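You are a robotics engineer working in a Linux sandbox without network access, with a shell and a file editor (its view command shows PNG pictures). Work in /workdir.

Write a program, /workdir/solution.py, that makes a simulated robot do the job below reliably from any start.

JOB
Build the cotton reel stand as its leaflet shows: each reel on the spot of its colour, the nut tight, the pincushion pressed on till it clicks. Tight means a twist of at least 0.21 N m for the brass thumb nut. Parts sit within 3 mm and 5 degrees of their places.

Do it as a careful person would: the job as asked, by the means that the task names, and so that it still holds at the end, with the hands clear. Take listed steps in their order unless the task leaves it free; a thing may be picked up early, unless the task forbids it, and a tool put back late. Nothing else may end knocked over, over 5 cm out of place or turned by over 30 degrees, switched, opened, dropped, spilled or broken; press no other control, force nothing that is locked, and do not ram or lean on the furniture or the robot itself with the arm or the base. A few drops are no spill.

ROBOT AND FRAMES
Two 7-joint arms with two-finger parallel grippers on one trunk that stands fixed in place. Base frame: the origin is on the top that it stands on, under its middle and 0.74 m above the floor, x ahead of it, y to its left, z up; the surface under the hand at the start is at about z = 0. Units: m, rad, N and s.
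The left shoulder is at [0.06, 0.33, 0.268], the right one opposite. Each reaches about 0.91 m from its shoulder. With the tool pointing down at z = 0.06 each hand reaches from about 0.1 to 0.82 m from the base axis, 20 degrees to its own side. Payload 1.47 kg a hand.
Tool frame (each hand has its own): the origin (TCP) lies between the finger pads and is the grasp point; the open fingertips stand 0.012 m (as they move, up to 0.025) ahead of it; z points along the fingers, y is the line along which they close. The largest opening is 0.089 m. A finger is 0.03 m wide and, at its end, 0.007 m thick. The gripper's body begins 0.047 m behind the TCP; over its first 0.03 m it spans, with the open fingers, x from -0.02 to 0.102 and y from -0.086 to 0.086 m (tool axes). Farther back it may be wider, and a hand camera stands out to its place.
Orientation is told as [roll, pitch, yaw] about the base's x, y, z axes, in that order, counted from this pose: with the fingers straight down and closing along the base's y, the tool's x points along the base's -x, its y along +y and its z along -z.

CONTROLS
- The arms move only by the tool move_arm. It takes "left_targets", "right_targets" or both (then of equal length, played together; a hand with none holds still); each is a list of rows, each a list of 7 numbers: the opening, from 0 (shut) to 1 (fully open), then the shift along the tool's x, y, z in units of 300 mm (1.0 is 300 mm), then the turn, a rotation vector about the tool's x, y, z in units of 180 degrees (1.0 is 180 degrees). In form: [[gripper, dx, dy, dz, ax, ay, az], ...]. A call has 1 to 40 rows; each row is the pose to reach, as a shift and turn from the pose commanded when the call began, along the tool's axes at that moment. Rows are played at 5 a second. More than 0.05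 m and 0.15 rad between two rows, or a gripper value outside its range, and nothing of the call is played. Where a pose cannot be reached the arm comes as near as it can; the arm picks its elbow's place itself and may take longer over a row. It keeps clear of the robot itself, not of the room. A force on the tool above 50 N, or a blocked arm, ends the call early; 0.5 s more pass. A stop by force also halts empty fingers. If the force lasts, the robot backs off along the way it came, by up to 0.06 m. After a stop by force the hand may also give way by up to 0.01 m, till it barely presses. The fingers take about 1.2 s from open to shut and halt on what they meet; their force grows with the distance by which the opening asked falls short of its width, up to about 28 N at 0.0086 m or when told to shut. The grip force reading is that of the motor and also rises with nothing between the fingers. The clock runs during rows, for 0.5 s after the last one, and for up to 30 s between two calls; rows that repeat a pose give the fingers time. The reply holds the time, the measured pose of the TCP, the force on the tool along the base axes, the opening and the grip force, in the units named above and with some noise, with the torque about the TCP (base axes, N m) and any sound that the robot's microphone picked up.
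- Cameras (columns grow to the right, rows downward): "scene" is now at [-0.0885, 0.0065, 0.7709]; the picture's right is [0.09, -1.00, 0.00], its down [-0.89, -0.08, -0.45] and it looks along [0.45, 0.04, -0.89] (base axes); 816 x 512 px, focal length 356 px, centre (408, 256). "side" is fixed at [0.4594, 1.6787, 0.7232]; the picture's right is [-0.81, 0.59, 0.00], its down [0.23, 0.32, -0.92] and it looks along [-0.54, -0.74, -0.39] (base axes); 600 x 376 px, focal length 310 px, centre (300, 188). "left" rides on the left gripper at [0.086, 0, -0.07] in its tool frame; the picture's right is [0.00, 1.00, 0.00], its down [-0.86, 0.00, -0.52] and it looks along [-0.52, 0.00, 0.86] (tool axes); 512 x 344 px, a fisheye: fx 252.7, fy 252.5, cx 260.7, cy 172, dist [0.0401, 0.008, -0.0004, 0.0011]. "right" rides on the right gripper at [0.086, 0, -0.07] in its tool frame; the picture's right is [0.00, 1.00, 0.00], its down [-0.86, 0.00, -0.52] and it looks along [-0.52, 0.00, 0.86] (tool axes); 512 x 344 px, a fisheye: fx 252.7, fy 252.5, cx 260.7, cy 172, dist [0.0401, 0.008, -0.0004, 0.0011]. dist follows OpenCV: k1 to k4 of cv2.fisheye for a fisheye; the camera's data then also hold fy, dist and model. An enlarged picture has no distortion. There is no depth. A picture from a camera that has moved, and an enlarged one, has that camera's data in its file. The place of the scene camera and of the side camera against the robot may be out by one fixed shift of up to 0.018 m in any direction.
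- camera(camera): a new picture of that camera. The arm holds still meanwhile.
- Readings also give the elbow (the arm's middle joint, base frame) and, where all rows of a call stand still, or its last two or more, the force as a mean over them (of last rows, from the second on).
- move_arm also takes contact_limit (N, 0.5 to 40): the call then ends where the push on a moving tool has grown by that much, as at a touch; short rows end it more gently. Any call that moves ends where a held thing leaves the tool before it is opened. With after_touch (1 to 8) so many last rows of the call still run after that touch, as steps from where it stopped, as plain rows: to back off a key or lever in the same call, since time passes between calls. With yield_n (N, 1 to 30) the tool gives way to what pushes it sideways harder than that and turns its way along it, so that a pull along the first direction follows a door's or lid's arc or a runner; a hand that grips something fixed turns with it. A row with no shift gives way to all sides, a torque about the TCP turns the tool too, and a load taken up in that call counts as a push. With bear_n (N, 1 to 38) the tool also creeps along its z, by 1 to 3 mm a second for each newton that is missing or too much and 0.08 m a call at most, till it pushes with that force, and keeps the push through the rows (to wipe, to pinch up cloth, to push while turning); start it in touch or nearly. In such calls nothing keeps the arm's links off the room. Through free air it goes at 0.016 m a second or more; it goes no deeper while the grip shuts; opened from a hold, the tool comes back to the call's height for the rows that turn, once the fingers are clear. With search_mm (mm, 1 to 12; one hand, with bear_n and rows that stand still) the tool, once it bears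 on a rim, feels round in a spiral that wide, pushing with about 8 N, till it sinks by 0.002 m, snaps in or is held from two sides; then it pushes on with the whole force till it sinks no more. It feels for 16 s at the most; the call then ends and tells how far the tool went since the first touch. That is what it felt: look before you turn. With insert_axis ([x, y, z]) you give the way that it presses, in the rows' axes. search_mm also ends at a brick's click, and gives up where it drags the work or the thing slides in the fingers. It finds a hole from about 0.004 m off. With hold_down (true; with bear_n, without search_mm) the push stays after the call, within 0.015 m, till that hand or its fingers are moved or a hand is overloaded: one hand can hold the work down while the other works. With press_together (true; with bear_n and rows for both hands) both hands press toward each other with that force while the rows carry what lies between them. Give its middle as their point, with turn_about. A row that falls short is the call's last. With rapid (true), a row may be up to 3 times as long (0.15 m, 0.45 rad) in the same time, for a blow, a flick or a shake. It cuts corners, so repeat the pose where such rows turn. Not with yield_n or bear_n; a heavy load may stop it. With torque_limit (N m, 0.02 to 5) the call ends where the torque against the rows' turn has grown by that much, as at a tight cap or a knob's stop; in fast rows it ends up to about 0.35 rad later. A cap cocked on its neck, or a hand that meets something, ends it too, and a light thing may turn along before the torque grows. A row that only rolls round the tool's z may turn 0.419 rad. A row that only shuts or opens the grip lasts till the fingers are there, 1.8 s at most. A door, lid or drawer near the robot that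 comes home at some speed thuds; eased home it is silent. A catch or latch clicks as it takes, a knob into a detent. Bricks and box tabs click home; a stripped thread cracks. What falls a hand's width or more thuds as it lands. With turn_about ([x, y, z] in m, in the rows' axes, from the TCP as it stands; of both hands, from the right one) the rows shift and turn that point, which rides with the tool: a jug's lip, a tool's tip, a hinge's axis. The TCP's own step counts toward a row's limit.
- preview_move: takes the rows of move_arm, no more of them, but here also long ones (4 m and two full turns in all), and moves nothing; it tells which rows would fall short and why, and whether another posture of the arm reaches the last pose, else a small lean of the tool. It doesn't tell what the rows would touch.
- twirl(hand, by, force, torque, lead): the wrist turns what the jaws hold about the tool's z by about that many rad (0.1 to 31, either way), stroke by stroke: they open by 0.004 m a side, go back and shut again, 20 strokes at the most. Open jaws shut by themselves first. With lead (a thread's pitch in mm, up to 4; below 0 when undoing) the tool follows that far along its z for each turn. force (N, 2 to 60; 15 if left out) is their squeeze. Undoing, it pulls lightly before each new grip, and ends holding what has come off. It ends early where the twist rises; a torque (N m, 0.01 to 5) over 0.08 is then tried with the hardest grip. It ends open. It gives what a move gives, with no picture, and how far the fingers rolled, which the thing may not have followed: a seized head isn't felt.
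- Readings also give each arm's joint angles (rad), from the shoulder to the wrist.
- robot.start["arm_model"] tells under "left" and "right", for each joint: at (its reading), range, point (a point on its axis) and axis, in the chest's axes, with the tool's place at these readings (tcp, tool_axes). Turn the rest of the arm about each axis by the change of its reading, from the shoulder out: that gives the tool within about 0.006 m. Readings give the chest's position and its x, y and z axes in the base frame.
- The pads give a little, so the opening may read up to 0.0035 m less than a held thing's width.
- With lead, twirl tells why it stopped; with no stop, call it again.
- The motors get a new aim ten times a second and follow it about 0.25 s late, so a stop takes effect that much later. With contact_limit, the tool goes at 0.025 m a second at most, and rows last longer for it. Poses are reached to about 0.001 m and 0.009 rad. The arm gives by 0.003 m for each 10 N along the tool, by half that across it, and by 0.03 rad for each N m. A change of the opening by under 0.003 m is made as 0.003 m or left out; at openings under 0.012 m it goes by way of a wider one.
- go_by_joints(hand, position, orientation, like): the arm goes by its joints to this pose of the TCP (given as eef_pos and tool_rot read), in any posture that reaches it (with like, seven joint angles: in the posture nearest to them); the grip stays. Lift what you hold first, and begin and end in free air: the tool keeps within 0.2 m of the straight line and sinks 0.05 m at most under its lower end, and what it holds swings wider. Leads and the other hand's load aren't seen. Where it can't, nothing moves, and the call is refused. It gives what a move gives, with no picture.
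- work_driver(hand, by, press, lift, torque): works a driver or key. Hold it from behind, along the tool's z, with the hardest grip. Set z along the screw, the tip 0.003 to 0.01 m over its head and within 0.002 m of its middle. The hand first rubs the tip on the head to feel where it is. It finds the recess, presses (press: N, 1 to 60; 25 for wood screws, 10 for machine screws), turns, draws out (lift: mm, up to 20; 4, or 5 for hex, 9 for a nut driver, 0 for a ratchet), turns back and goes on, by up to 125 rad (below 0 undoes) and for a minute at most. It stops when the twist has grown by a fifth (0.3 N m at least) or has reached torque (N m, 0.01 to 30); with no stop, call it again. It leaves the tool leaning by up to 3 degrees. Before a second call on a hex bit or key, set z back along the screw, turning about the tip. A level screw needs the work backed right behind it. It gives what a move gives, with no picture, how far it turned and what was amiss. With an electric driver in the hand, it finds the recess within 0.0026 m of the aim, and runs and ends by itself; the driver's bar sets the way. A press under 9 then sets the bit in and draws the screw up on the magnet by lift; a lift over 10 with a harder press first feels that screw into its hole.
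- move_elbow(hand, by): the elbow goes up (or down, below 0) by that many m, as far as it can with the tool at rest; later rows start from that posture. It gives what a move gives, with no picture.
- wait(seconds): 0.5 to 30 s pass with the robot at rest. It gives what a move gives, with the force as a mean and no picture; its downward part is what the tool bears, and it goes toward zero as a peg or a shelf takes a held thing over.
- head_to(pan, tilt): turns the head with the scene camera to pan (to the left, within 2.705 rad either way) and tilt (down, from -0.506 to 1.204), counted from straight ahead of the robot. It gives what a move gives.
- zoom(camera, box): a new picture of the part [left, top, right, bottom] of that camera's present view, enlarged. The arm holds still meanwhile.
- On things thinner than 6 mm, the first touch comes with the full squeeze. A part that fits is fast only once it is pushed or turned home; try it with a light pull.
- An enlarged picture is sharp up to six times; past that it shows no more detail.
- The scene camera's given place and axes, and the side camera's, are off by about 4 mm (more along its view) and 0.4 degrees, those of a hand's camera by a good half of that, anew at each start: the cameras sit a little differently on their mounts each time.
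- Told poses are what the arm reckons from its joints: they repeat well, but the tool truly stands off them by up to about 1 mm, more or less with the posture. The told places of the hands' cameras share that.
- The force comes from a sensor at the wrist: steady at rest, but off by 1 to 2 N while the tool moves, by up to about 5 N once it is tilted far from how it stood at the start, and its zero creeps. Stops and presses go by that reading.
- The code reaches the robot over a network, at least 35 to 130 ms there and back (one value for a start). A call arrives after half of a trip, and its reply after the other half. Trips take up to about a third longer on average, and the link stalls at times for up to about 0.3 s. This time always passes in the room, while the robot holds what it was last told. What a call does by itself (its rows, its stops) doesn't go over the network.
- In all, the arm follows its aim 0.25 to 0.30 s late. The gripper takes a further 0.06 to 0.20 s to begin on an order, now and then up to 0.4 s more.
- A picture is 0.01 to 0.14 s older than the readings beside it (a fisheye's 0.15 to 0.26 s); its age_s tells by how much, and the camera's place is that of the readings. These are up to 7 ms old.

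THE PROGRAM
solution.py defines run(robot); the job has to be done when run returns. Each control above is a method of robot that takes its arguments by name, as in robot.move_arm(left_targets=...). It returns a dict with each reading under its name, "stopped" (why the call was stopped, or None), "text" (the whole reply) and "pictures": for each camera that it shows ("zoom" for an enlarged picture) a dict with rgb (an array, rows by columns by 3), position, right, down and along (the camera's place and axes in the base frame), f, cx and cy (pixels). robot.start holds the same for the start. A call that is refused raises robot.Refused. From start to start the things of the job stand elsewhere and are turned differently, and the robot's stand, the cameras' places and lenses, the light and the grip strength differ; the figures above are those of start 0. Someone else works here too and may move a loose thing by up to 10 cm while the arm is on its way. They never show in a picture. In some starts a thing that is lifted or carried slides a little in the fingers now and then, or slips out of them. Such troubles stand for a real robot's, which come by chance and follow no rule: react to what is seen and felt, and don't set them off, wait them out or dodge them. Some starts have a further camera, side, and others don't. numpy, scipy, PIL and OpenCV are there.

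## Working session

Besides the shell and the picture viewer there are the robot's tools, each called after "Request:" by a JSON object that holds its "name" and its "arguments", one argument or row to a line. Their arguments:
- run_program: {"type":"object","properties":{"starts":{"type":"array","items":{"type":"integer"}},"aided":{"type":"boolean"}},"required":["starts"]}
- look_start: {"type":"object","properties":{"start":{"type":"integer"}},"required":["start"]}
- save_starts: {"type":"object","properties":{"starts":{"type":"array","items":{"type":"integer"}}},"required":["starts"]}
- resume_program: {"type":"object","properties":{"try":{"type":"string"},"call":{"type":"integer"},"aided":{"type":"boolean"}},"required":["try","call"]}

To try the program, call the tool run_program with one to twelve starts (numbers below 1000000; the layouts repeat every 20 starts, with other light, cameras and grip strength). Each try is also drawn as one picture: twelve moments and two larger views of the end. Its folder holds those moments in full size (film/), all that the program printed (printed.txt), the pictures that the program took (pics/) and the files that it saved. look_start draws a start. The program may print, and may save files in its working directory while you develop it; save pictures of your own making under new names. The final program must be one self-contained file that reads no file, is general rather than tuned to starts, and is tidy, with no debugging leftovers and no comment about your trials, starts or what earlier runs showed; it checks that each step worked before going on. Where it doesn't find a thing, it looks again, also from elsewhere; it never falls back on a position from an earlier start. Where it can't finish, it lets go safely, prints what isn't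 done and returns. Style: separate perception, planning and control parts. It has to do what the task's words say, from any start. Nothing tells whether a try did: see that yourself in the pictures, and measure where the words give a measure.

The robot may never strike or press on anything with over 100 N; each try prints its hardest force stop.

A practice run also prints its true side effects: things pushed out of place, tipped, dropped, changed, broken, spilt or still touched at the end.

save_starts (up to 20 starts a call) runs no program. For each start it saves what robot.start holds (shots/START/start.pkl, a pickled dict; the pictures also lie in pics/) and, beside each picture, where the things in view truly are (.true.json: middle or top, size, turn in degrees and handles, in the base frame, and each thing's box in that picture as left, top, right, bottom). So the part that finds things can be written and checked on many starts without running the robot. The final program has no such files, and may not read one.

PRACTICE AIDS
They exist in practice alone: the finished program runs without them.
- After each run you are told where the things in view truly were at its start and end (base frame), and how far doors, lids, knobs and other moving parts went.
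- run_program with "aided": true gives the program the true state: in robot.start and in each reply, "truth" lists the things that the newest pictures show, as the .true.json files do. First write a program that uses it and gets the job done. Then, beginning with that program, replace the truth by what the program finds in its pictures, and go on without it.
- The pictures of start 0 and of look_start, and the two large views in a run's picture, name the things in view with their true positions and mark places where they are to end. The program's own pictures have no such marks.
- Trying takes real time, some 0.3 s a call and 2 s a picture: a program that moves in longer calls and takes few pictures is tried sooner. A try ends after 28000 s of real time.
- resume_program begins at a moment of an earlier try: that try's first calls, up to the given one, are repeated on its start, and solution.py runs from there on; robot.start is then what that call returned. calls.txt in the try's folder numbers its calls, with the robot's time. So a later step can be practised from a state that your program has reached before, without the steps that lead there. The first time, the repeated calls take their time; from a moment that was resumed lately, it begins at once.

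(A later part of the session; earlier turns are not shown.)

```bash
cd /workdir; cat src/10_perception.py
```

```text
# ======================================================================================
# Perception
# ======================================================================================

# Each paint's usual colour; only its chromaticity is used.
PAINTS = {
    "wood": (200, 151, 98), "red": (190, 62, 55), "orange": (220, 112, 49),
    "yellow": (205, 166, 46), "green": (70, 128, 68), "blue": (67, 95, 160),
    "purple": (113, 70, 134), "pink": (210, 132, 139), "white": (205, 194, 171),
    "brass": (130, 93, 20), "velvet": (165, 61, 57),
}
DARK_MATERIALS = ("black", "bore")
MATERIALS = ("unknown", "hidden", "steel", "thread", *DARK_MATERIALS, *PAINTS)
UNKNOWN, HIDDEN, STEEL, THREAD = range(4)
MOUNT_SPREADS = np.array([0.0015, 0.0015, 0.0025, 0.003, 0.003, 0.003])


def chromaticity(rgb):
    """Two colour coordinates that do not change with brightness."""
    rgb = np.asarray(rgb, np.float32) + 2
    opponents = np.float32([[0.707, 0.408], [-0.707, 0.408], [0.0, -0.816]])
    return rgb @ opponents / rgb.sum(-1, keepdims=True)


@dataclass(frozen=True)
class Camera:
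    """A pinhole camera; its axes are the picture's right, its down and the line of sight."""
    position: np.ndarray
    axes: np.ndarray
    focal: float
    centre: np.ndarray
    size: tuple

    def project(self, points):
        local = (points - self.position) @ self.axes
        return local[..., :2] / np.maximum(local[..., 2:], 0.005) * self.focal + self.centre

    def on_level(self, pixel, height):
        """Where a pixel's ray meets the level plane at this height, or None."""
        ray = self.axes @ np.append((np.asarray(pixel) - self.centre) / self.focal, 1.0)
        if ray[2] > -0.2:
            return None
        return self.position + ray * (height - self.position[2]) / ray[2]

    def inside(self, pixels, border=0.0):
        return np.all((pixels >= border) & (pixels <= np.subtract(self.size, 1 + border)), axis=-1)

    def pixel_size(self, point):
        return max((point - self.position) @ self.axes[:, 2], 0.005) / self.focal

    def corrected(self, error):
        """The camera after a shift and a turn, both given in its own axes."""
        return replace(self, position=self.position + self.axes @ error[:3],
                       axes=self.axes @ turn(error[3:]))

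    def window(self, corner, size):
        return replace(self, centre=self.centre - corner, size=tuple(int(s) for s in size))

    def shrunk(self, factor):
        return replace(self, focal=self.focal / factor, centre=(self.centre + 0.5) / factor - 0.5,
                       size=(self.size[0] // factor, self.size[1] // factor))


class View:
    """A picture with its camera. A hand's view also knows where its own fingers are."""

    def __init__(self, picture, mount_error=np.zeros(6), opening=None):
        self.rgb = cv2.GaussianBlur(np.asarray(picture["rgb"], np.float32), (0, 0), 0.7)
        axes = np.column_stack([picture["right"], picture["down"], picture["along"]])
        self.told = Camera(np.array(picture["position"], float), turn(rotation_vector(axes)),
                           picture["f"], np.array([picture["cx"], picture["cy"]]) - 0.5,
                           self.rgb.shape[1::-1])
        self.camera = self.told.corrected(mount_error)
        self.opening = opening
        self.tool = Frame(self.told.position, self.told.axes).carry(HAND_CAMERA.inverse())
        self.log = np.log(self.rgb + 12)
        self.chroma = chromaticity(self.rgb)
        self._likeness = {}

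    def likeness(self, material, factor=1):
        """For each pixel, from 0 to 1, how much it looks like the material."""
        if (material, factor) not in self._likeness:
            if factor == 1:
                result = self._compare(material)
            else:
                width, height = self.camera.shrunk(factor).size
                result = cv2.resize(self.likeness(material)[:height * factor, :width * factor],
                                    (width, height), interpolation=cv2.INTER_AREA)
            self._likeness[material, factor] = result.astype(np.float32)
        return self._likeness[material, factor]

    def _compare(self, material):
        if material in DARK_MATERIALS:
            return np.clip((0.72 - self._relative_brightness()) / 0.25, 0, 1)
        paint = chromaticity(PAINTS[material])
        strength = np.linalg.norm(paint)
        along = paint / strength
        offset = self.chroma - paint
        spread = 0.03 + 0.1 * strength, 0.022 + 0.02 * strength
        distance = ((offset @ along / spread[0]) ** 2
                    + (offset @ np.float32([-along[1], along[0]]) / spread[1]) ** 2)
        result = 1 / (1 + (distance / 3) ** 2)
        if material == "white":
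            result *= np.clip((self._relative_brightness() - 0.35) / 0.25, 0, 1)
        return result

    def _relative_brightness(self):
        """Brightness against the brightest nearby, which shadows change little."""
        brightness = self.rgb.max(-1)
        reach = 2 * int(0.045 * self.camera.focal / (1 if self.opening is not None else 5)) + 1
        smooth = cv2.blur(brightness, (3, 3))
        return brightness / (cv2.dilate(smooth, np.ones((reach, reach), np.uint8)) + 1)

    def finger_corners(self):
        boxes = finger_boxes(self.opening) if self.opening is not None else ()
        return [self.tool.point(list(itertools.product(*zip(*box)))) for box in boxes]


def sample(image, pixels):
    grid = np.asarray(pixels, np.float32).reshape(-1, pixels.shape[-2], 2)
    values = cv2.remap(image, grid, None, cv2.INTER_LINEAR, borderMode=cv2.BORDER_REPLICATE)
    return values.reshape(pixels.shape[:-1] + image.shape[2:])


# ---- Drawing a part as a camera would see it -----------------------------------------

def circle(solid, radius, z):
    return RING * radius + [solid.x, solid.y, z]


def fill_hull(canvas, camera, points, value):
    pixels = np.clip(camera.project(points), -4000, 4000)
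    cv2.fillConvexPoly(canvas, cv2.convexHull(np.int32(np.round(pixels * 16))), value, shift=4)


def draw(canvas, camera, body, material=None):
    """Paints the body's materials, or all of it in one material, from far to near."""
    eye = (camera.position - body.origin) @ body.axes[:, 2]
    facing = [s for s in body.shape.solids if s.z0 < s.z1 or eye > s.z1]
    for solid in sorted(facing, key=lambda s: -abs((s.z0 + s.z1) / 2 - eye)):
        rims = np.vstack([circle(solid, solid.r0, solid.z0), circle(solid, solid.r1, solid.z1)])
        fill_hull(canvas, camera, body.point(rims), MATERIALS.index(material or solid.material))


def render(camera, body, in_front=(), fingers=()):
    """The material that each pixel should show."""
    canvas = np.zeros(camera.size[::-1], np.uint8)
    draw(canvas, camera, body)
    for other in in_front:
        draw(canvas, camera, other, "hidden")
    for corners in fingers:
        fill_hull(canvas, camera, corners, HIDDEN)
    return canvas


def frame_round(camera, body, border):
    """Corner and size of the box of pixels that holds the body."""
    rims = [circle(s, r, z)[::4] for s in body.shape.solids if s.material != "steel"
            for r, z in ((s.r0, s.z0), (s.r1, s.z1))]
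    pixels = np.clip(camera.project(body.point(np.vstack(rims))), -1500, 2500)
    corner = np.floor(pixels.min(0) - border).astype(int)
    return corner, np.ceil(pixels.max(0) + border).astype(int) - corner


def cut(image, corner, size, outside=0.0):
    """A box of the image, filled up where it lies outside."""
    result = np.full((size[1], size[0]), outside, image.dtype)
    low, high = np.maximum(corner, 0), np.minimum(corner + size, image.shape[1::-1])
    if np.all(high > low):
        a, b = low - corner, high - corner
        result[a[1]:b[1], a[0]:b[0]] = image[low[1]:high[1], low[0]:high[0]]
    return result


# ---- Finding a part by its colours ---------------------------------------------------

def resemblance(view, body, factor=1, reach=0, in_front=(), alone=True):
    """How well the picture shows the body, from 0 to 1, at each shift of up to reach pixels.

    Every material has to be where the body has it and, for a body that stands alone, not in
    the band round it.
    """
    camera = view.camera.shrunk(factor)
    band = max(2, round(0.3 * min(body.shape.radius, 0.03) / camera.pixel_size(body.middle)))
    corner, size = frame_round(camera, body, band + 1)
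    nothing = np.zeros((2 * reach + 1, 2 * reach + 1), np.float32)
    if size.max() > 1200:
        return nothing
    labels = render(camera.window(corner, size), body, in_front,
                    view.finger_corners() if reach == 0 else ())

    def mean_over(mask, image):
        patch = cut(image, corner - reach, size + 2 * reach)
        if reach == 0:
            return patch[mask].mean(keepdims=True)[None]
        return cv2.matchTemplate(patch, mask.astype(np.float32), cv2.TM_CCORR) / mask.sum()

    shown = [m for m in np.unique(labels) if m > THREAD and (labels == m).sum() >= 6]
    if not shown:
        return nothing
    weights = [0.4 if MATERIALS[m] == "bore" else 1.0 for m in shown]
    terms = [mean_over(labels == m, view.likeness(MATERIALS[m], factor)) for m in shown]
    own = ((labels > HIDDEN) & (labels != STEEL)).astype(np.uint8)
    grown = [cv2.dilate(own, cv2.getStructuringElement(cv2.MORPH_ELLIPSE, (2 * k + 1,) * 2))
             for k in (1, band + 1)]
    around = (grown[1] > grown[0]) & (labels == UNKNOWN)
    if alone and around.any():
        vivid = [MATERIALS[m] for m in shown if MATERIALS[m] not in ("white", *DARK_MATERIALS)]
        if body.shape.pins:
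            vivid = ["wood"]
        spill = sum(mean_over(around, view.likeness(m, factor)) for m in vivid)
        terms.append(1 - 1.5 * spill)
        weights.append(1.5)
    logs = [w * np.log(np.clip(t, 0.02, 1)) for w, t in zip(weights, terms)]
    return np.exp(sum(logs) / sum(weights))


def candidates(view, poses, count=4):
    """The likeliest places of a part. poses lists the ways in which it may rest."""
    shape = poses[0].shape
    ahead = view.camera.on_level(np.divide(view.camera.size, 2), 0.0)
    pixel = view.camera.pixel_size(ahead) if ahead is not None else 0.001
    factor = max(1, round(max(shape.radius / 16, 0.0011) / pixel))
    camera, reach = view.camera.shrunk(factor), 24
    paints = [view.likeness(m, factor) > 0.5 for m in {s.material for s in shape.solids} & {*PAINTS}]
    found = []
    for cell in itertools.product(*(range(reach, s + reach, 2 * reach) for s in camera.size)):
        near = np.s_[max(cell[1] - 2 * reach, 0):cell[1] + 2 * reach,
                     max(cell[0] - 2 * reach, 0):cell[0] + 2 * reach]
        if sum(paint[near].sum() < 10 for paint in paints) > len(paints) // 4:
            continue
        for pose in poses:
            anchor = camera.on_level(cell, pose.middle[2])
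            if anchor is None or not (-0.15 < anchor[0] < 0.9 and abs(anchor[1]) < 1.0):
                break
            body = pose.shifted(anchor - pose.middle)
            _, score, _, peak = cv2.minMaxLoc(resemblance(view, body, factor, reach))
            middle = camera.on_level(np.add(cell, peak) - reach, pose.middle[2])
            if score > 0.3 and middle is not None:
                found.append((score, body.shifted(middle - anchor)))
    best = []
    for _, body in sorted(found, key=lambda item: -item[0]):
        if all(np.linalg.norm(body.middle - other.middle) > shape.radius for other in best):
            best.append(body)
    return best[:count]


# ---- Measuring a part by its edges ---------------------------------------------------

class Edges(NamedTuple):
    """Points on a part's rims, with where the picture shows each of them."""
    local: np.ndarray
    pixels: np.ndarray
    normals: np.ndarray
    weights: np.ndarray

    def misses(self, camera, body):
        return ((camera.project(body.point(self.local)) - self.pixels) * self.normals).sum(1)


def visible_rims(view, body, in_front):
    """The rim points at which the material changes: place, pixel, normal and both materials."""
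    solids = [s for s in body.shape.solids if s.material != "steel"]
    rims = {(s.x, s.y, r, z): circle(s, r, z) for s in solids
            for r, z in ((s.r0, s.z0), (s.r1, s.z1))
            if not any(lid.z0 == z < lid.z1 and lid.r0 > r and s.z0 < z for lid in solids)}
    local = np.vstack(list(rims.values()))
    tangents = np.tile(np.cross(UP, RING), (len(rims), 1))
    camera = view.camera
    pixels = camera.project(body.point(local))
    normals = (camera.project(body.point(local + 1e-4 * tangents)) - pixels)[:, ::-1] * [1, -1]
    normals /= np.linalg.norm(normals, axis=1, keepdims=True) + 1e-12
    labels = render(camera, body, in_front, view.finger_corners())
    sides = []
    for step in (-1.6, 1.6):
        at = np.clip(np.round(pixels + step * normals).astype(int), 0, np.subtract(camera.size, 1))
        sides.append(labels[at[:, 1], at[:, 0]])
    before, after = sides
    keep = (before != after) & camera.inside(pixels, 4) & ~np.isin(sides, (HIDDEN, STEEL)).any(0)
    if body.shape is BASE:                      # its rounded rim is less sharp than its spots
        keep &= (before != UNKNOWN) & (after != UNKNOWN)
    return local[keep], pixels[keep], normals[keep], before[keep], after[keep]


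def measure_edges(view, body, reach, in_front=()):
    """Looks up to reach metres across each rim for a step between the expected materials."""
    local, pixels, normals, before, after = visible_rims(view, body, in_front)
    if len(local) < 12:
        return None
    span = int(np.clip(reach / view.camera.pixel_size(body.middle), 2, 60))
    offsets = np.arange(-span - 2.5, span + 2.6, 0.5)
    lines = pixels[:, None] + offsets[:, None] * normals[:, None]
    colours = sample(view.log, lines)
    step = colours[:, 6:-4] - colours[:, 4:-6]
    contrast = np.linalg.norm(step - 0.6 * step.mean(2, keepdims=True), axis=2)
    strength = np.sqrt(contrast)
    for materials, shifted in ((before, lines[:, :-10]), (after, lines[:, 10:])):
        for material in np.unique(materials[materials > THREAD]):
            rows = materials == material
            strength[rows] *= 0.2 + 0.8 * sample(view.likeness(MATERIALS[material]), shifted[rows])
    peaks = (contrast[:, 1:-1] >= contrast[:, :-2]) & (contrast[:, 1:-1] >= contrast[:, 2:])
    strength = strength[:, 1:-1] * peaks
    rows, best = np.arange(len(local)), strength.argmax(1)
    a, b, c = (contrast[rows, best + k] for k in range(3))
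    offset = offsets[best + 6] + 0.25 * np.clip((a - c) / np.minimum(a - 2 * b + c, -1e-6), -1, 1)
    weights = np.clip((strength[rows, best] - 0.08) / 0.15, 0, 1)
    return Edges(local, pixels + offset[:, None] * normals, normals, weights)


class Fit(NamedTuple):
    body: Body
    support: float                              # the share of its rims that the picture shows
    edges: Edges = None


def edge_support(view, body, edges):
    tolerance = max(1.2, 0.0005 / view.camera.pixel_size(body.middle))
    return float(np.mean(edges.weights * (abs(edges.misses(view.camera, body)) < tolerance)))


def fit_edges(view, place, spreads, reaches, in_front=()):
    """Fits place(values) -> body to the picture; spreads are the values' likely sizes."""
    spreads = np.asarray(spreads, float)
    values = np.zeros(len(spreads))
    for reach in reaches:
        body = place(values * spreads)
        edges = measure_edges(view, body, reach, in_front)
        if edges is None:
            return Fit(body, 0.0)

        def residuals(v):
            return np.append(edges.weights * edges.misses(view.camera, place(v * spreads)), v)

        scale = max(0.5, 0.2 * reach / view.camera.pixel_size(body.middle))
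        values = least_squares(residuals, values, loss="cauchy", f_scale=scale, max_nfev=15).x
    body = place(values * spreads)
    return Fit(body, edge_support(view, body, edges), edges)


def fit_resting(view, body, in_front=(), reach=0.004, loose_height=False):
    """Measures a part that rests at a known height: its x, y and turn about the vertical."""
    def place(values):
        shift = [values[0], values[1], values[3] if loose_height else 0.0]
        return body.turned(turn(UP * values[2]), body.middle).shifted(shift)

    turnable = bool(body.shape.pins) or not body.upright
    spreads = [0.02, 0.02, 0.5 if turnable else 0.0] + [0.005] * loose_height
    return fit_edges(view, place, spreads, (reach, reach * 0.6, 0.0012, 0.0008), in_front)


def calibrate(views, fits):
    """The error of a hand camera's mount, from fits of the base in views from several sides.

    Returns the error, the base's place, and the largest mean miss in any view, in metres.
    """
    first = fits[0].body.at_height(0.0)

    def place(values):
        return first.turned(turn(UP * values[8]), first.origin).shifted([*values[6:8], 0.0])

    def misses(values):
        base = place(values)
        return [fit.edges.weights * fit.edges.misses(view.told.corrected(values[:6]), base)
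                * view.camera.pixel_size(base.origin) for view, fit in zip(views, fits)]

    def residuals(values):
        return np.concatenate([*misses(values), 0.001 * values[:6] / MOUNT_SPREADS]) / 0.0003

    values = least_squares(residuals, np.zeros(9), loss="soft_l1", x_scale=0.003).x
    return values[:6], place(values), max(abs(m).mean() for m in misses(values))


def fit_held(view, held):
    """Measures a part that may have slid in the fingers; the fit is in the robot's frame."""
    def placer(start):
        def place(values):
            twist = turn([0.0, values[3], 0.0]) @ turn(start.axes[:, 2] * values[4])
            return view.tool.carry(start.turned(twist, PAD).shifted(values[:3]))
        return place

    spreads = [0.003, 0.001, 0.003, 0.05, 0.1 * bool(held.shape.pins)]
    down = -view.tool.axes[2]
    return max((fit_edges(view, placer(held.shifted(down * slide)), spreads,
                          (0.003, 0.002, 0.0012, 0.0008)) for slide in (0.0, 0.005, 0.01, 0.015)),
               key=lambda fit: fit.support)


def resting_poses(shape, level=0.0, lying=False):
    yaws = np.arange(24) * np.pi / 12
    if lying:
        on_side = Body(UP * (level + shape.radius), turn([0.0, np.pi / 2, 0.0]), shape)
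        return [on_side.turned(turn(UP * yaw), on_side.origin) for yaw in yaws]
    return [Body(UP * level, turn(UP * yaw), shape) for yaw in (yaws if shape.pins else [0.0])]


class Sighting(NamedTuple):
    body: Body
    score: float


def sightings(view, poses):
    """The places at which the picture seems to show a part, each with a score from 0 to 1."""
    result = []
    for body in candidates(view, poses):
        fit = fit_resting(view, body, reach=max(0.004, body.shape.radius / 7))
        colours = float(resemblance(view, fit.body)[0, 0])
        result.append(Sighting(fit.body, colours ** 0.7 * fit.support ** 0.3))
    return result


# ---- The room ------------------------------------------------------------------------

def edge_score(view, image, inner, outer, step):
    """For each row of point pairs, the share in which the image is higher at the inner point."""
    pixels = [view.camera.project(points) for points in (inner, outer)]
    seen = view.camera.inside(pixels[0]) & view.camera.inside(pixels[1])
    rise = sample(image, pixels[0]) - sample(image, pixels[1])
    return (np.clip(rise / step, -1, 1) * seen).mean(-1)


def blueness(view):
    return cv2.GaussianBlur(view.log[..., 2] - view.log[..., 0], (0, 0), 0.8)


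def find_wall(view, outward, along):
    """How far off, in this direction, the blue table ends at a wall; None if it isn't seen."""
    distances = np.arange(0.45, 1.0, 0.004)
    line = distances[:, None, None] * outward + along
    scores = edge_score(view, blueness(view), line - 0.012 * outward, line + 0.012 * outward, 0.2)
    scores = np.convolve(scores, np.ones(5) / 5, "same")
    strong = np.flatnonzero(scores > max(0.1, 0.45 * scores.max()))
    if not len(strong):
        return None
    last = strong[strong > strong[-1] - 8]
    return float(distances[last[scores[last].argmax()]])


def find_walls(view):
    """The x of the wall ahead and the y of the wall to the right."""
    x, y = np.eye(3)[:2]
    right = find_wall(view, -y, np.linspace(-0.05, 0.7, 100)[:, None] * x)
    if right is None:
        return None
    ahead = find_wall(view, x, (np.linspace(0.0, 1.3, 130)[:, None] - right) * y)
    return None if ahead is None else (ahead, -right)


def leaflet_points(across, up):
    """Points on a leaflet whose foot's middle is at the origin; up runs from 0 to 1."""
    across, up = np.broadcast_arrays(across, up)
    return np.stack([up * LEAFLET_LEAN, across, up * LEAFLET_HEIGHT], -1)


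def find_leaflets(view):
    """The middle of the foot of each leaflet that leans on the table."""
    half, gap = LEAFLET_WIDTH / 2, 0.01
    across, up = np.linspace(-half + gap, half - gap, 16), np.linspace(0.05, 0.95, 12)
    inner, outer = (np.vstack([leaflet_points(across, d / 0.3), leaflet_points(across, 1 - d / 0.3),
                               leaflet_points(half - d, up), leaflet_points(d - half, up)])
                    for d in (gap, -gap))
    feet = np.array([(x, y, 0.0) for x in np.arange(0.3, 0.7, 0.005)
                     for y in np.arange(-0.7, 1.1, 0.006)])
    red = cv2.dilate(view.log[..., 0], np.ones((2, 2), np.uint8))
    scores = edge_score(view, red, feet[:, None] + inner, feet[:, None] + outer, 0.2)
    result = []
    while scores.max() > 0.4:
        result.append(feet[scores.argmax()])
        scores[abs(feet[:, 1] - result[-1][1]) < LEAFLET_WIDTH] = 0
    return result
```

```bash
cd /workdir; cat src/20_planning.py
```

```text
# ======================================================================================
# Planning
# ======================================================================================

ROW_SHIFT, ROW_TURN = 0.042, 0.14               # the most that one row moves the tool
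TOUCH_MARGIN = 0.0025                           # kept from things beside a grasp
SWING_MARGIN = 0.02                             # kept from things while travelling
FIXTURE_MARGIN = 0.012                          # kept from the walls and the robot itself
SWING_FLOOR = 0.095                             # long ways stay above all loose parts
FINGER_CLEARANCE = 0.008                        # on each side of a part that is to be taken
YAWS = np.arange(24) * np.pi / 12


# ---- The arm's kinematics ------------------------------------------------------------

class Posture(NamedTuple):
    joints: np.ndarray
    tool: Frame
    points: np.ndarray                          # a point on each joint's axis
    axes: np.ndarray

    def links(self):
        """Spheres (x, y, z, radius) that hold the arm from above its shoulder to the hand."""
        (_, shoulder, upper, elbow, _, wrist, flange), axes = self.points, self.axes
        forearm = wrist + axes[4] * ((elbow - wrist) @ axes[4])
        spheres = [(shoulder + 0.65 * (upper - shoulder), 0.06), (upper, 0.06),
                   (elbow + 0.055 * axes[3], 0.06), (elbow - 0.055 * axes[3], 0.06),
                   (wrist + 0.04 * axes[5], 0.05), (wrist - 0.04 * axes[5], 0.05), (flange, 0.04)]
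        spheres += [(forearm + t * (wrist - forearm), 0.055) for t in (0.3, 0.45, 0.6, 0.8)]
        spheres += [(forearm + 0.27 * (wrist - forearm) + side * axes[3], 0.05)
                    for side in (-0.065, 0.065)]
        spheres += [(self.tool.point([0, 0, z]), 0.044) for z in (-0.19, -0.225, -0.26)]
        return np.array([[*centre, radius] for centre, radius in spheres])

    def outline(self):
        """Spheres that hold the whole arm with its foot and its hand."""
        shoulder, across = self.points[1], self.axes[1]
        spheres = [(shoulder * [1, 1, t], 0.065) for t in (0.1, 0.3, 0.5, 0.7)]
        spheres += [(shoulder + t * across + rise * (self.points[2] - shoulder), 0.065)
                    for t in (-0.07, 0.0, 0.07) for rise in (0.0, 0.35)]
        spheres += [(self.tool.point(local), radius) for local, radius in (
            ((0, 0, -0.11), 0.065), ((0.09, 0, -0.085), 0.04),
            ((0, 0.045, -0.045), 0.05), ((0, -0.045, -0.045), 0.05), ((0, 0, -0.01), 0.05))]
        return np.vstack([self.links(), [[*centre, radius] for centre, radius in spheres]])


class Chain:
    """The joints of one arm."""

    def __init__(self, model, chest):
        self.rest = np.array(model["at"])
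        self.low, self.high = np.transpose(model["range"]) + [[0.05], [-0.05]]
        self.points = np.add(model["point"], chest)
        self.axes = model["axis"] / np.linalg.norm(model["axis"], axis=1, keepdims=True)
        self.tool = Frame(np.add(model["tcp"], chest), np.transpose(model["tool_axes"]))
        self.shoulder = self.points[1]

    def posture(self, joints):
        rotation, shift = np.eye(3), np.zeros(3)
        points, axes = np.empty((7, 3)), np.empty((7, 3))
        for k, angle in enumerate(joints - self.rest):
            points[k], axes[k] = rotation @ self.points[k] + shift, rotation @ self.axes[k]
            rotation = rotation @ turn(self.axes[k] * angle)
            shift = points[k] - rotation @ self.points[k]
        return Posture(joints, Frame(shift, rotation).carry(self.tool), points, axes)

    def follow(self, posture, pose, swivel=None):
        """The posture that the least joint motion gives for a pose nearby, or None.

        This is how the arm itself follows rows. A swivel fixes the third joint.
        """
        before = posture.joints
        for _ in range(3):
            tool = posture.tool
            jacobian = np.vstack([np.cross(posture.axes, tool.origin - posture.points).T,
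                                  posture.axes.T, np.eye(7)[2] * (swivel is not None)])
            error = np.concatenate([pose.origin - tool.origin,
                                    rotation_vector(pose.axes @ tool.axes.T),
                                    [(swivel or 0.0) - posture.joints[2]]])
            step = np.linalg.solve(jacobian.T @ jacobian + 1e-6 * np.eye(7), jacobian.T @ error)
            posture = self.posture(posture.joints + step)
        joints = posture.joints
        within = np.all((joints >= np.minimum(self.low, before))
                        & (joints <= np.maximum(self.high, before)))
        smooth = abs(joints - before).max() < 0.6 and joints[3] > 0.75
        reached = np.linalg.norm(posture.tool.origin - pose.origin) < 0.001
        return posture if within and smooth and reached else None

    def bearing(self, point):
        return np.arctan2(*(point - self.shoulder)[1::-1])

    def reach(self, point):
        return np.linalg.norm((point - self.shoulder)[..., :2], axis=-1)


# ---- Obstacles -----------------------------------------------------------------------

def surface_points(boxes, spacing):
    points = []
    for low, high in boxes:
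        lines = [np.linspace(a, b, 1 + int(np.ceil((b - a) / spacing))) for a, b in zip(low, high)]
        grid = np.stack(np.meshgrid(*lines), -1).reshape(-1, 3)
        on_face = np.isclose(grid[:, :2], low[:2]) | np.isclose(grid[:, :2], high[:2])
        points.append(grid[on_face.any(1) | np.isclose(grid[:, 2], high[2])])
    return np.vstack(points)


@lru_cache(maxsize=None)
def hand_points(opening, spacing):
    return surface_points(HAND_BOXES + finger_boxes(opening), spacing)


def posts_of(body):
    """Upright cylinders (x, y, radius, top) that hold a body."""
    shape = body.shape
    if body.upright:
        solids = [s for s in shape.solids if s.z1 > s.z0] if shape.pins else [
            Solid("", shape.radius, 0.0, shape.radius, shape.height)]
        return [(*body.point([s.x, s.y, 0.0])[:2], max(s.r0, s.r1), body.origin[2] + s.z1)
                for s in solids]
    top = body.rim_points()[:, 2].max()
    return [(*body.point(UP * z)[:2], shape.radius, top) for z in np.linspace(0, shape.height, 5)]


def post_distances(posts, points, radii):
    """For each post, how near the nearest of the spheres is."""
    beside = np.hypot(points[:, :1] - posts[:, 0], points[:, 1:2] - posts[:, 1]) - posts[:, 2]
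    above = points[:, 2:] - posts[:, 3]
    outside = np.where((beside > 0) & (above > 0), np.hypot(beside, above),
                       np.maximum(beside, above))
    return (outside - np.reshape(radii, (-1, 1))).min(0)


@dataclass(frozen=True)
class Obstacles:
    """What one arm has to keep clear of."""
    things: np.ndarray                          # posts round the parts
    clutter: np.ndarray                         # posts round whatever else lies on the table
    leaflets: list
    walls: tuple
    robot_posts: np.ndarray
    other_arm: np.ndarray                       # spheres

    def with_body(self, body):
        return replace(self, things=np.vstack([self.things, posts_of(body)]))

    def on_table(self, points, radii=0.0, horizon=0.03):
        """The distance to each thing on the table that is within the horizon."""
        far = horizon + np.max(radii)
        low, high = points.min(0) - far, points.max(0) + far
        result = [[horizon], [(leaflet_distances(foot, points) - radii).min() - 0.01
                              for foot in self.leaflets]]
        for posts in (self.things, self.clutter):
            near = posts[np.all((posts[:, :2] + posts[:, 2:3] > low[:2])
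                                & (posts[:, :2] - posts[:, 2:3] < high[:2]), axis=1)
                         & (posts[:, 3] > low[2])]
            if len(near):
                lower = points[:, 2] <= max(near[:, 3].max() + far, points[:, 2].min())
                distances = post_distances(near, points[lower],
                                           np.broadcast_to(radii, lower.shape)[lower])
                result.append(distances if posts is self.things else [distances.min()])
        return np.concatenate(result)

    def to_fixtures(self, points, radii=0.0):
        ahead, right = self.walls
        to_walls = np.minimum(ahead - points[:, 0], points[:, 1] - right) - 0.015
        to_arm = (cdist(points, self.other_arm[:, :3]) - self.other_arm[:, 3]).min(1) - 0.02
        return min((np.minimum(to_walls, to_arm) - radii).min(),
                   post_distances(self.robot_posts, points, radii).min())


# ---- Ways from pose to pose ----------------------------------------------------------

def line(start, goal, step=ROW_SHIFT):
    """The poses on the straight way to the goal, without the start."""
    distance, angle = start.gap_to(goal)
    count = max(1, int(np.ceil(max(distance / step, angle / ROW_TURN))))
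    spin = rotation_vector(start.axes.T @ goal.axes)
    return [Frame(start.origin + t * (goal.origin - start.origin), start.axes @ turn(t * spin))
            for t in np.arange(1, count + 1) / count]


def tool_pose(pad_point, yaw, tilt=0.0, pad=PAD):
    """The tool with its pads at a point. A tilt above 0 lowers the camera's side."""
    axes = turn(UP * yaw) @ TOOL_DOWN @ turn([0.0, -tilt, 0.0])
    return Frame(pad_point - axes @ pad, axes)


class Way(NamedTuple):
    """Travel to a pose above the target; from there the hand can go straight down to it."""
    poses: list
    target: Frame
    posture: Posture                            # above the target


class Planner:
    """Finds ways for one arm, with its fingers at some opening and perhaps a part in them."""

    def __init__(self, chain, obstacles, opening, held=None):
        self.chain, self.obstacles = chain, obstacles
        self.fine, self.coarse = (hand_points(round(opening, 3), s) for s in (0.007, 0.016))
        self.load = held.rim_points() if held else np.empty((0, 3))

    def crowding(self, pose):
        """How tight a pose is for the hand: 0 in the open, infinite where it would touch."""
        points = pose.point(self.coarse)
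        if points[:, 2].min() < 0.001 or self.obstacles.to_fixtures(points) < FIXTURE_MARGIN:
            return np.inf
        distances = self.obstacles.on_table(pose.point(self.fine))
        if distances.min() < TOUCH_MARGIN:
            return np.inf
        return float((np.clip(1 - distances / 0.025, 0, 1) ** 3).sum())

    def trace(self, posture, poses):
        """The posture after following the poses, or None if the arm can't or mustn't."""
        def room_left(state):
            spheres = state.links()
            centres, radii = spheres[:, :3], spheres[:, 3]
            return min(self.obstacles.to_fixtures(centres, radii),
                       self.obstacles.to_fixtures(state.tool.point(self.coarse)),
                       self.obstacles.on_table(centres, radii).min())

        least = min(FIXTURE_MARGIN, room_left(posture) - 0.002)
        for pose in poses:
            posture = self.chain.follow(posture, pose)
            if posture is None or room_left(posture) < least:
                return None
        return posture

    def level_elbow(self, posture):
        """The posture for the same pose with the arm in one upright plane, or None."""
        for swivel in np.linspace(posture.joints[2], 0.0, 13)[1:]:
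            posture = self.chain.follow(posture, posture.tool, swivel)
            if posture is None:
                return None
            spheres = posture.links()
            if self.obstacles.to_fixtures(spheres[:, :3], spheres[:, 3]) < FIXTURE_MARGIN:
                return None
        return posture

    def yaw_change(self, posture, goal):
        """The turn about the vertical, to the goal's yaw, that keeps the wrist within range."""
        swing = self.chain.bearing(goal.origin) - self.chain.bearing(posture.tool.origin)
        changes = wrap(goal.yaw - posture.tool.yaw) + np.array([0, 2, -2]) * np.pi
        rolls = posture.joints[6] + np.sign(posture.axes[6, 2]) * (changes - swing)
        best = abs(rolls).argmin()
        return changes[best], rolls[best]

    def swing(self, start, goal, yaw_change):
        """Closely spaced poses on an arc round the shoulder; every third one is a row."""
        chain = self.chain
        ends = np.array([(chain.bearing(p), chain.reach(p), p[2])
                         for p in (start.origin, goal.origin)])
        lean = rotation_vector((turn(UP * yaw_change) @ start.axes).T @ goal.axes)
        angle, outward, rise = ends[1] - ends[0]
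        length = np.linalg.norm([angle * ends[:, 1].max(), outward, rise])
        rows = np.ceil(max(length / ROW_SHIFT, np.hypot(yaw_change, np.linalg.norm(lean))
                           / ROW_TURN, 1))
        poses = []
        for t in np.arange(3 * rows + 1) / (3 * rows):
            bearing, reach, z = ends[0] + t * (ends[1] - ends[0])
            origin = chain.shoulder * [1, 1, 0] + reach * heading(bearing) + UP * z
            poses.append(Frame(origin, turn(UP * t * yaw_change) @ start.axes @ turn(t * lean)))
        return poses

    def route(self, posture, start, goal):
        """Up, across and down again, as low as is safe: the poses and the last posture."""
        yaw_change, _ = self.yaw_change(posture, goal)
        travel = np.linalg.norm((goal.origin - start.origin)[:2]) + 0.1 * abs(yaw_change)
        margin = min(SWING_MARGIN, TOUCH_MARGIN + 0.3 * travel)
        floor = SWING_FLOOR if travel > 0.05 else 0.0
        cloud = np.vstack([self.coarse, self.load])

        def is_free(pose):
            points = pose.point(cloud)
            return points[:, 2].min() > floor and self.obstacles.on_table(points).min() > margin

        lowest, tries = min(start.origin[2], goal.origin[2]), 0
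        for height in np.arange(lowest, max(lowest, 0.42) + 0.01, 0.025):
            first, last = (p.at_height(max(p.origin[2], height)) for p in (start, goal))
            if not (is_free(first) and is_free(last)):
                continue
            across = self.swing(first, last, yaw_change)
            if not all(map(is_free, across)):
                continue
            poses = across[3::3]
            if first.origin[2] > start.origin[2]:
                poses = line(start, first) + [first] + poses
            if last.origin[2] > goal.origin[2]:
                poses = poses + [last] + line(last, goal)
            end = self.trace(posture, poses)
            tries += 1
            if end is not None or tries == 2:
                return (poses, end) if end is not None else None
        return None

    def ways(self, posture, start, targets, rise, most=40):
        """Yields ways to the targets, which are (pose, extra cost), from the best on."""
        ranked = []
        for target, cost in targets:
            yaw_change, roll = self.yaw_change(posture, target)
            cost += 0.03 * abs(yaw_change) + 0.5 * max(0.0, abs(roll) - 2.5)
            if self.within_reach(target):
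                ranked.append((cost + self.crowding(target), len(ranked), target))
        for cost, _, target in sorted(ranked)[:most]:
            above = target.shifted(UP * rise)
            route = self.route(posture, start, above) if cost < np.inf else None
            if route and self.trace(route[1], line(above, target)):
                yield Way(route[0], target, route[1])

    def within_reach(self, pose):
        """A quick test by the distance of the wrist from the shoulder."""
        to_wrist = pose.point([0, 0, -0.247]) - self.chain.shoulder
        along = to_wrist @ pose.axes[:, 2]
        beside = np.sqrt(max(to_wrist @ to_wrist - along ** 2, 0.0)) - 0.076
        return 0.145 < np.hypot(along, beside) < 0.635


# ---- Where to put the hand -----------------------------------------------------------

def grasps(body):
    """Tool poses that take a resting part, each with a cost.

    Leaning grasps reach parts close to the arm's foot. A part that lies on its side is best
    taken at a slant, so that a quarter turn of the hand stands it up.
    """
    shape = body.shape
    if body.upright:
        foot, height = body.origin, shape.grip_height
        options = [(yaw, tilt, 3 * abs(tilt))
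                   for yaw in YAWS for tilt in (0.0, -0.3, 0.3, -0.6, 0.5)]
    else:
        foot, height = body.middle - UP * shape.radius, shape.radius
        along = np.arctan2(body.axes[1, 2], body.axes[0, 2])
        options = [(along + half, tilt, cost) for half in (0.0, np.pi)
                   for tilt, cost in ((-1.08, 0.0), (0.0, 3.0), (-0.3, 4.0), (0.3, 4.0))]
    result = []
    for yaw, tilt, cost in options:
        pad = PAD + [np.clip(0.016 * np.sin(tilt), -0.008, 0.008), 0.0, 0.0]
        tips = (0.015 - abs(pad[0])) * abs(np.sin(tilt)) + (FINGER_TIP - pad[2]) * np.cos(tilt)
        result.append((tool_pose(foot + UP * max(height, tips + 0.003), yaw, tilt, pad), cost))
    return result


def in_hand(tool, body):
    """The body in the tool's frame; of two like ends, the one nearer the hand is its top."""
    held = tool.inverse().carry(body)
    if held.shape.reversible and held.axes[2, 2] > 0:
        held = held.turned(turn(held.axes[:, 0] * np.pi), held.middle)
    return held


def setting(held, foot, yaw):
    """The tool's pose, at this yaw, that stands the held part upright on a point."""
    axis = TOOL_DOWN @ held.axes[:, 2]
    hinge = np.cross(axis, UP)
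    lean = np.arctan2(np.linalg.norm(hinge), axis[2])
    axes = turn(UP * yaw) @ turn(hinge / (np.linalg.norm(hinge) + 1e-12) * lean) @ TOOL_DOWN
    return Frame(foot - axes @ held.origin, axes)


def seating(held, seat, yaw):
    """The tool's pose that puts the held part on its seat; the tier decides the yaw itself."""
    pose = setting(held, seat.origin, yaw)
    if held.shape.pins:
        pose = pose.turned(turn(UP * (seat.yaw - pose.carry(held).yaw)), seat.origin)
    return pose


def viewpoints(point, yaws, height, behind):
    """Tool poses whose camera sees a point that is this far behind the fingers."""
    return [(tool_pose(point * [1, 1, 0] + UP * height - behind * heading(yaw), yaw), 0.0)
            for yaw in yaws]


def rest_poses(chain, outward, height):
    """High poses near the shoulder, turned out by about this angle, each with a cost."""
    side = np.sign(chain.shoulder[1])
    return [(tool_pose(chain.shoulder * [1, 1, 0] + 0.27 * heading(side * (outward - less))
                       + UP * height, yaw), less) for less in (0.0, 0.2, 0.4, 0.6)
            for yaw in YAWS[::2]]
```

```bash
cd /workdir; cat src/30_control.py; cat dev/s1.py; cat dev/sv.py; cat dev/layouts.py
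```

```text
# ======================================================================================
# Control
# ======================================================================================

MOST_ROWS = 40
SETTLE_ROWS = 2                                 # a picture is up to 0.26 s old
SCENE_ZOOM = 2.5


class Mishap(Exception):
    """A step went wrong in a way that a new attempt may mend."""


class Link:
    """The robot, with its latest readings."""

    def __init__(self, robot):
        self.robot = robot
        self.readings = dict(robot.start)

    def call(self, control, **arguments):
        try:
            reply = getattr(self.robot, control)(**arguments)
        except self.robot.Refused as refusal:
            raise Mishap(f"{control} was refused: {refusal}") from refusal
        if control != "preview_move":
            self.readings.update(reply)
        return reply

    def picture(self, camera, box=None):
        if box is None:
            return self.call("camera", camera=camera)["pictures"][camera]
        return self.call("zoom", camera=camera, box=[int(v) for v in box])["pictures"]["zoom"]


class Head:
    """The scene camera."""

    def __init__(self, link):
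        self.link = link
        self.shift = np.zeros(3)                # how far its told place is out

    def aim(self, pan):
        self.link.call("head_to", pan=pan, tilt=1.1)

    def look(self):
        return self._view(self.link.picture("scene"))

    def look_closely(self, points):
        """The whole view, made sharper round the points by four enlarged pictures."""
        whole = self.link.picture("scene")
        camera = self._view(whole).camera
        size = np.array(camera.size)
        pixels = np.clip(camera.project(points), 0, size)
        low, high = pixels.min(0), pixels.max(0)
        tile = np.minimum(size * ((high - low) / size).max() * 0.51, size)
        mosaic = dict(whole, **{key: whole[key] * SCENE_ZOOM for key in ("f", "cx", "cy")})
        canvas = cv2.resize(whole["rgb"], None, fx=SCENE_ZOOM, fy=SCENE_ZOOM)
        for corner in itertools.product(*zip(low, high - tile)):
            corner = np.clip(corner, 0, size - tile)
            part = self.link.picture("scene", [*corner, *(corner + tile)])
            scale = mosaic["f"] / part["f"]
            warp = [[scale, 0, mosaic["cx"] - 0.5 - scale * (part["cx"] - 0.5)],
                    [0, scale, mosaic["cy"] - 0.5 - scale * (part["cy"] - 0.5)]]
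            cv2.warpAffine(part["rgb"], np.array(warp), canvas.shape[1::-1], canvas,
                           borderMode=cv2.BORDER_TRANSPARENT)
        return self._view(dict(mosaic, rgb=canvas))

    def _view(self, picture):
        return View(dict(picture, position=np.add(picture["position"], self.shift)))


class Arm:
    """One arm with its fingers and its camera."""

    def __init__(self, link, side):
        self.link, self.side = link, side
        start = link.robot.start
        self.chain = Chain(start["arm_model"][side], start["chest position"])
        self.lens = start["pictures"][side]
        self.mount_error = np.zeros(6)
        self.pose = self.measured_pose          # as commanded: rows count from here
        self.width = min(self.opening, FULL_OPENING)
        self.held = None                        # the part in the fingers, in the tool's frame

    def reading(self, name):
        return np.array(self.link.readings[f"{self.side}_{name}"])

    @property
    def measured_pose(self):
        rotation = Rotation.from_euler("xyz", self.reading("tool_rot")).as_matrix()
        return Frame(self.reading("eef_pos"), rotation @ TOOL_DOWN)

    @property
    def opening(self):
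        return float(self.reading("opening"))

    @property
    def posture(self):
        return self.chain.posture(self.reading("joint angles"))

    def _rows(self, poses):
        rows, previous = [], np.zeros(3)
        for pose in map(self.pose.inverse().carry, poses):
            spin = rotation_vector(pose.axes)
            if np.linalg.norm(spin - previous) > np.pi:         # more than half a turn
                spin = spin * (1 - 2 * np.pi / np.linalg.norm(spin))
            previous = spin
            rows.append([self.width / FULL_OPENING, *(pose.origin / 0.3), *(spin / np.pi)])
        return {f"{self.side}_targets": np.array(rows).tolist()}

    def can_follow(self, poses):
        """Asks the robot whether it would reach all of the poses."""
        stride = -(-len(poses) // MOST_ROWS)
        reply = self.link.call("preview_move", **self._rows(poses[::-stride][::-1]))
        return f"{self.side} hand would fall short" not in reply

    def play(self, poses, **limits):
        """Plays one call's rows and keeps track of the commanded pose."""
        start, goal = self.pose, poses[-1]
        reply = self.link.call("move_arm", **self._rows(poses), **limits)
        self.pose, measured = goal, self.measured_pose
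        if "row's line" in reply["text"]:
            way = goal.origin - start.origin
            self.pose = goal.shifted(way * ((measured.origin - goal.origin) @ way)
                                     / max(way @ way, 1e-12))
        distance, angle = self.pose.gap_to(measured)
        if "measured one" in reply["text"] or distance > 0.004 or angle > 0.025:
            self.pose = measured
        return reply

    def travel(self, poses):
        """Follows the poses through free air and comes to rest."""
        poses = poses + poses[-1:] * SETTLE_ROWS
        for first in range(0, len(poses), MOST_ROWS):
            reply = self.play(poses[first:first + MOST_ROWS])
            if reply["stopped"]:
                raise Mishap(f"the {self.side} arm was stopped: {reply['stopped']}")
        if self.measured_pose.gap_to(poses[-1])[0] > 0.004:
            raise Mishap(f"the {self.side} arm fell short")

    def rise(self, height):
        self.travel(line(self.pose, self.pose.shifted(UP * height)))

    def feel_towards(self, goal, force, step=0.012):
        """Goes straight and slowly to the goal, or till the push has grown by the force."""
        return self.play(line(self.pose, goal, step)[:MOST_ROWS], contact_limit=force)

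    def set_width(self, width):
        """Opens the fingers to a width; 0 grips."""
        self.width = min(width, FULL_OPENING)
        self.play([self.pose])

    def take_posture(self, posture):
        """Moves the elbow while the tool stays where it is."""
        orientation = Rotation.from_matrix(self.pose.axes @ TOOL_DOWN).as_euler("xyz")
        self.link.call("go_by_joints", hand=self.side, position=self.pose.origin.tolist(),
                       orientation=orientation.tolist(), like=posture.joints.tolist())

    def twirl(self, angle, torque):
        reply = self.link.call("twirl", hand=self.side, by=angle, torque=torque,
                               lead=THREAD_PITCH_MM)
        self.pose, self.width = self.measured_pose, min(self.opening, FULL_OPENING)
        return reply

    def look(self, points):
        """An enlarged picture of the hand's camera that holds the points, as far as it can."""
        local = self.measured_pose.carry(HAND_CAMERA).inverse().point(points)
        local[:, 2] = np.maximum(local[:, 2], 0.01)
        lens, size = self.lens, np.array(self.lens["rgb"].shape[1::-1])
        matrix = np.array([[lens["f"], 0, lens["cx"]], [0, lens["fy"], lens["cy"]], [0, 0, 1]])
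        pixels = cv2.fisheye.distortPoints((local[:, :2] / local[:, 2:])[None], matrix,
                                           np.array(lens["dist"], float))[0]
        low, high = np.clip([pixels.min(0), pixels.max(0)], 0, size)
        side = np.clip((high - low).max(), 90, size.min())
        corner = np.clip((low + high - side) / 2, 0, size - side)
        picture = self.link.picture(self.side, [*corner, *(corner + side)])
        return View(picture, self.mount_error, self.opening)

import pickle,time
np.set_printoptions(precision=4,suppress=True,linewidth=200)
NAMES={'reel stand base':BASE,'turned column':COLUMN,'upper tier':TIER,'brass thumb nut':NUT,'pincushion':CUSHION,**{f'{c} cotton reel':s for c,s in LARGE_REELS.items()},**{f'small {c} cotton reel':s for c,s in SMALL_REELS.items()}}
def bodies(T): return {NAMES[n].name:Body(np.array([*t['centre'][:2],0.]),turn(UP*np.radians(t['yaw'])),NAMES[n]) for n,t in T.items() if n in NAMES}
def run(robot):
    link=Link(robot); head=Head(link); arms=[Arm(link,s) for s in ('left','right')]
    T={t['name']:t for t in robot.start['truth']}
    head.aim(-0.12)
    v=head.look(); walls=find_walls(v); leaf=find_leaflets(v)
    def obstacles(arm):
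        other=[a for a in arms if a is not arm][0]
        things=np.array([p for b in bodies(T).values() for p in posts_of(b)]+[(.4,T['red peg']['centre'][1]+.02 if 'red peg' in T else .53,.1,.12)])
        return Obstacles(things,np.empty((0,4)),leaf,walls,np.array([[0,0,0.055,0.06],[0,0,0.04,0.9],[*arm.chain.shoulder[:2],0.065,0.33]]),other.posture.outline())
    def go(arm,targets,rise=0.0,tag=''):
        P=Planner(arm.chain,obstacles(arm),arm.opening); t0=time.process_time()
        if abs(arm.posture.joints[2])>0.4:
            lv=P.level_elbow(arm.posture)
            if lv is not None: arm.take_posture(lv)
        for w in P.ways(arm.posture,arm.pose,targets,rise):
            if arm.can_follow(w.poses+line(w.poses[-1],w.target)):
                arm.travel(w.poses); return w
            print('preview no',tag,end='; ')
        print('no way',arm.side,tag,round(time.process_time()-t0,1),end='; ')
    for arm in arms:
        go(arm,rest_poses(arm.chain,-0.35,0.55),tag='lookout')
        lv=Planner(arm.chain,obstacles(arm),arm.opening).level_elbow(arm.posture)
        if lv is not None: arm.take_posture(lv)
    pics=[]
    orig=link.picture
    def pic(*a):
        p=orig(*a); pics.append(p); T.update({t['name']:t for t in link.readings['truth']}); return p
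    link.picture=pic
    region=np.array([(x,y,0) for x in (0.0,0.68) for y in (max(walls[1],-0.75),0.6)])
    v=head.look_closely(region); leaf=find_leaflets(View(pics[0]))
    out=dict(pics=pics[:],truth=dict(T),readings={k:x for k,x in link.readings.items() if k!='pictures'},hand=[])
    def rec(arm,tag,pts):
        arm.look(pts); out['hand'].append((arm.side,tag,arm.opening,pics[-1],dict(T)))
    ball=lambda c,r: c+r*np.vstack([np.eye(3),-np.eye(3)])
    try:
      for arm in arms:
        other=[a for a in arms if a is not arm][0]
        go(other,rest_poses(other.chain,0.7,0.48),tag='park')
        B=bodies(T)['base']; b0=arm.chain.bearing(B.origin)
        for k in range(4):
            yaws=b0+np.pi/4+k*np.pi/2+np.array([0,-.3,.3])
            tg=viewpoints(B.origin,yaws,0.13,0.11)*(k%2)+[(p,1.0) for p,_ in viewpoints(B.origin,yaws,0.23,0.0)+viewpoints(B.origin,yaws,0.23,0.08)]
            if go(arm,tg,tag=f'cal{k}'): rec(arm,'cal',rim_points(B))
        arm.set_width(0.05)
        Bs=[b for n,b in bodies(T).items() if n!='base' and (b.origin[1]>B.origin[1]+0.02)==(arm.side=='left')]
        Bs.sort(key=lambda b:arm.chain.reach(b.origin))
        for b in Bs[:2]+[b for b in Bs[2:] if 'reel' not in b.shape.name or 'small' in b.shape.name][:3]:
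            if go(arm,grasps(b),0.09,tag=b.shape.name): rec(arm,b.shape.name,ball(b.middle,0.11))
    except Mishap as m: print('MISHAP',m,link.readings['text'][-400:])
    pickle.dump(out,open('survey.pkl','wb'))
    print(link.readings['time_s'])
from lib import *
import pickle,glob
from layouts import things
np.set_printoptions(precision=4,suppress=True,linewidth=200)
class FakeLink:
    def __init__(s,pics): s.pics=list(pics)
    def picture(s,*a): return s.pics.pop(0)
def survey(s):
    d=pickle.load(open(sorted(glob.glob(f'/workdir/runs/*_start{s}/survey.pkl'))[-1],'rb'))
    whole=View(d['pics'][0]); h=Head(FakeLink(d['pics']))
    return d,whole,h.look_closely(np.array([(0,0,0),(.5,.5,0)]))
if __name__=='__main__':
    from mont import mont
    mont([survey(s)[2].rgb[...,::-1].astype(np.uint8) for s in (0,1,10,19)],'/tmp/m.png',2,1000)
NAMES={'reel stand base':BASE,'turned column':COLUMN,'upper tier':TIER,'brass thumb nut':NUT,'pincushion':CUSHION,**{f'{c} cotton reel':s for c,s in LARGE_REELS.items()},**{f'small {c} cotton reel':s for c,s in SMALL_REELS.items()}}
def bodies(T): return {NAMES[n].name:Body(np.array([*t['centre'][:2],0.]),turn(UP*np.radians(t['yaw'])),NAMES[n]) for n,t in T.items() if n in NAMES}
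STARTS=(1,2,3,4,5,10,11,15,16,19)
SHAPES={s.name:s for s in (BASE,*LOOSE_PARTS)}
def overlay(v,body,k=4,border=12,in_front=(),edges=True):
    c,sz=frame_round(v.camera,body,border); m=sz.max(); c=c+(sz-m)//2
    im=cv2.warpAffine(np.clip(v.rgb[...,::-1],0,255).astype(np.uint8),np.float32([[k,0,-k*c[0]+(k-1)/2],[0,k,-k*c[1]+(k-1)/2]]),(int(m*k),int(m*k)),flags=cv2.INTER_CUBIC)
    if edges:
        for u in visible_rims(v,body,in_front)[1]: cv2.circle(im,tuple(np.int32(((u-c)*k+(k-1)/2)*16)),16,(0,255,0),-1,shift=4)
    return im
def handpics(s):
    d=pickle.load(open(sorted(glob.glob(f'/workdir/runs/*_start{s}/survey.pkl'))[-1],'rb'))
    return [(side,tag,View(p,opening=op),bodies(T)) for side,tag,op,p,T in d['hand']]
import json,glob,numpy as np,pickle
def things(s):
    return {t['name']:t for f in sorted(glob.glob(f'/workdir/shots/{s}/pics/*.true.json')) for t in json.load(open(f))['things']}
if __name__=='__main__':
    import cv2
    from mont import mont
    ims=[]
    col={'red':(0,0,220),'orange':(0,140,255),'yellow':(0,220,220),'green':(0,160,0),'blue':(220,60,0),'purple':(160,0,160),'white':(255,255,255),'black':(0,0,0),'pink':(180,150,255)}
    for s in range(20):
        im=np.full((360,560,3),190,np.uint8); P=lambda x,y:(int(280-y*400),int(320-x*400))
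        T=things(s)
        for y in (-.33,.33): cv2.circle(im,P(.06,y),25,(90,90,90),-1); cv2.circle(im,P(.06,y),80,(120,120,120),1)
        cv2.circle(im,P(0,0),22,(60,60,60),-1)
        for n,t in T.items():
            c=t['centre']; k=next((v for kk,v in col.items() if kk in n.split()),(40,90,140))
            if 'leaflet' in n: cv2.rectangle(im,P(c[0]-.0965,c[1]-.21),P(c[0]+.06,c[1]+.21),(255,255,255),1); continue
            r=int(max(t['size'][:2])*200)
            cv2.circle(im,P(*c[:2]),r,k,-1 if 'reel' in n and 'base' not in n else 2)
            if 'cotton' not in n: cv2.putText(im,n.split()[-1][:3],P(*c[:2]),0,.45,(0,0,0),1)
        cv2.putText(im,str(s)+' n=%d'%len(T),(5,20),0,.6,(0,0,0),2); ims.append(im)
    mont(ims,'/tmp/lay.png',4,480)
    print(things(0)['upper tier'],things(0)['red peg'],things(0).keys())
```

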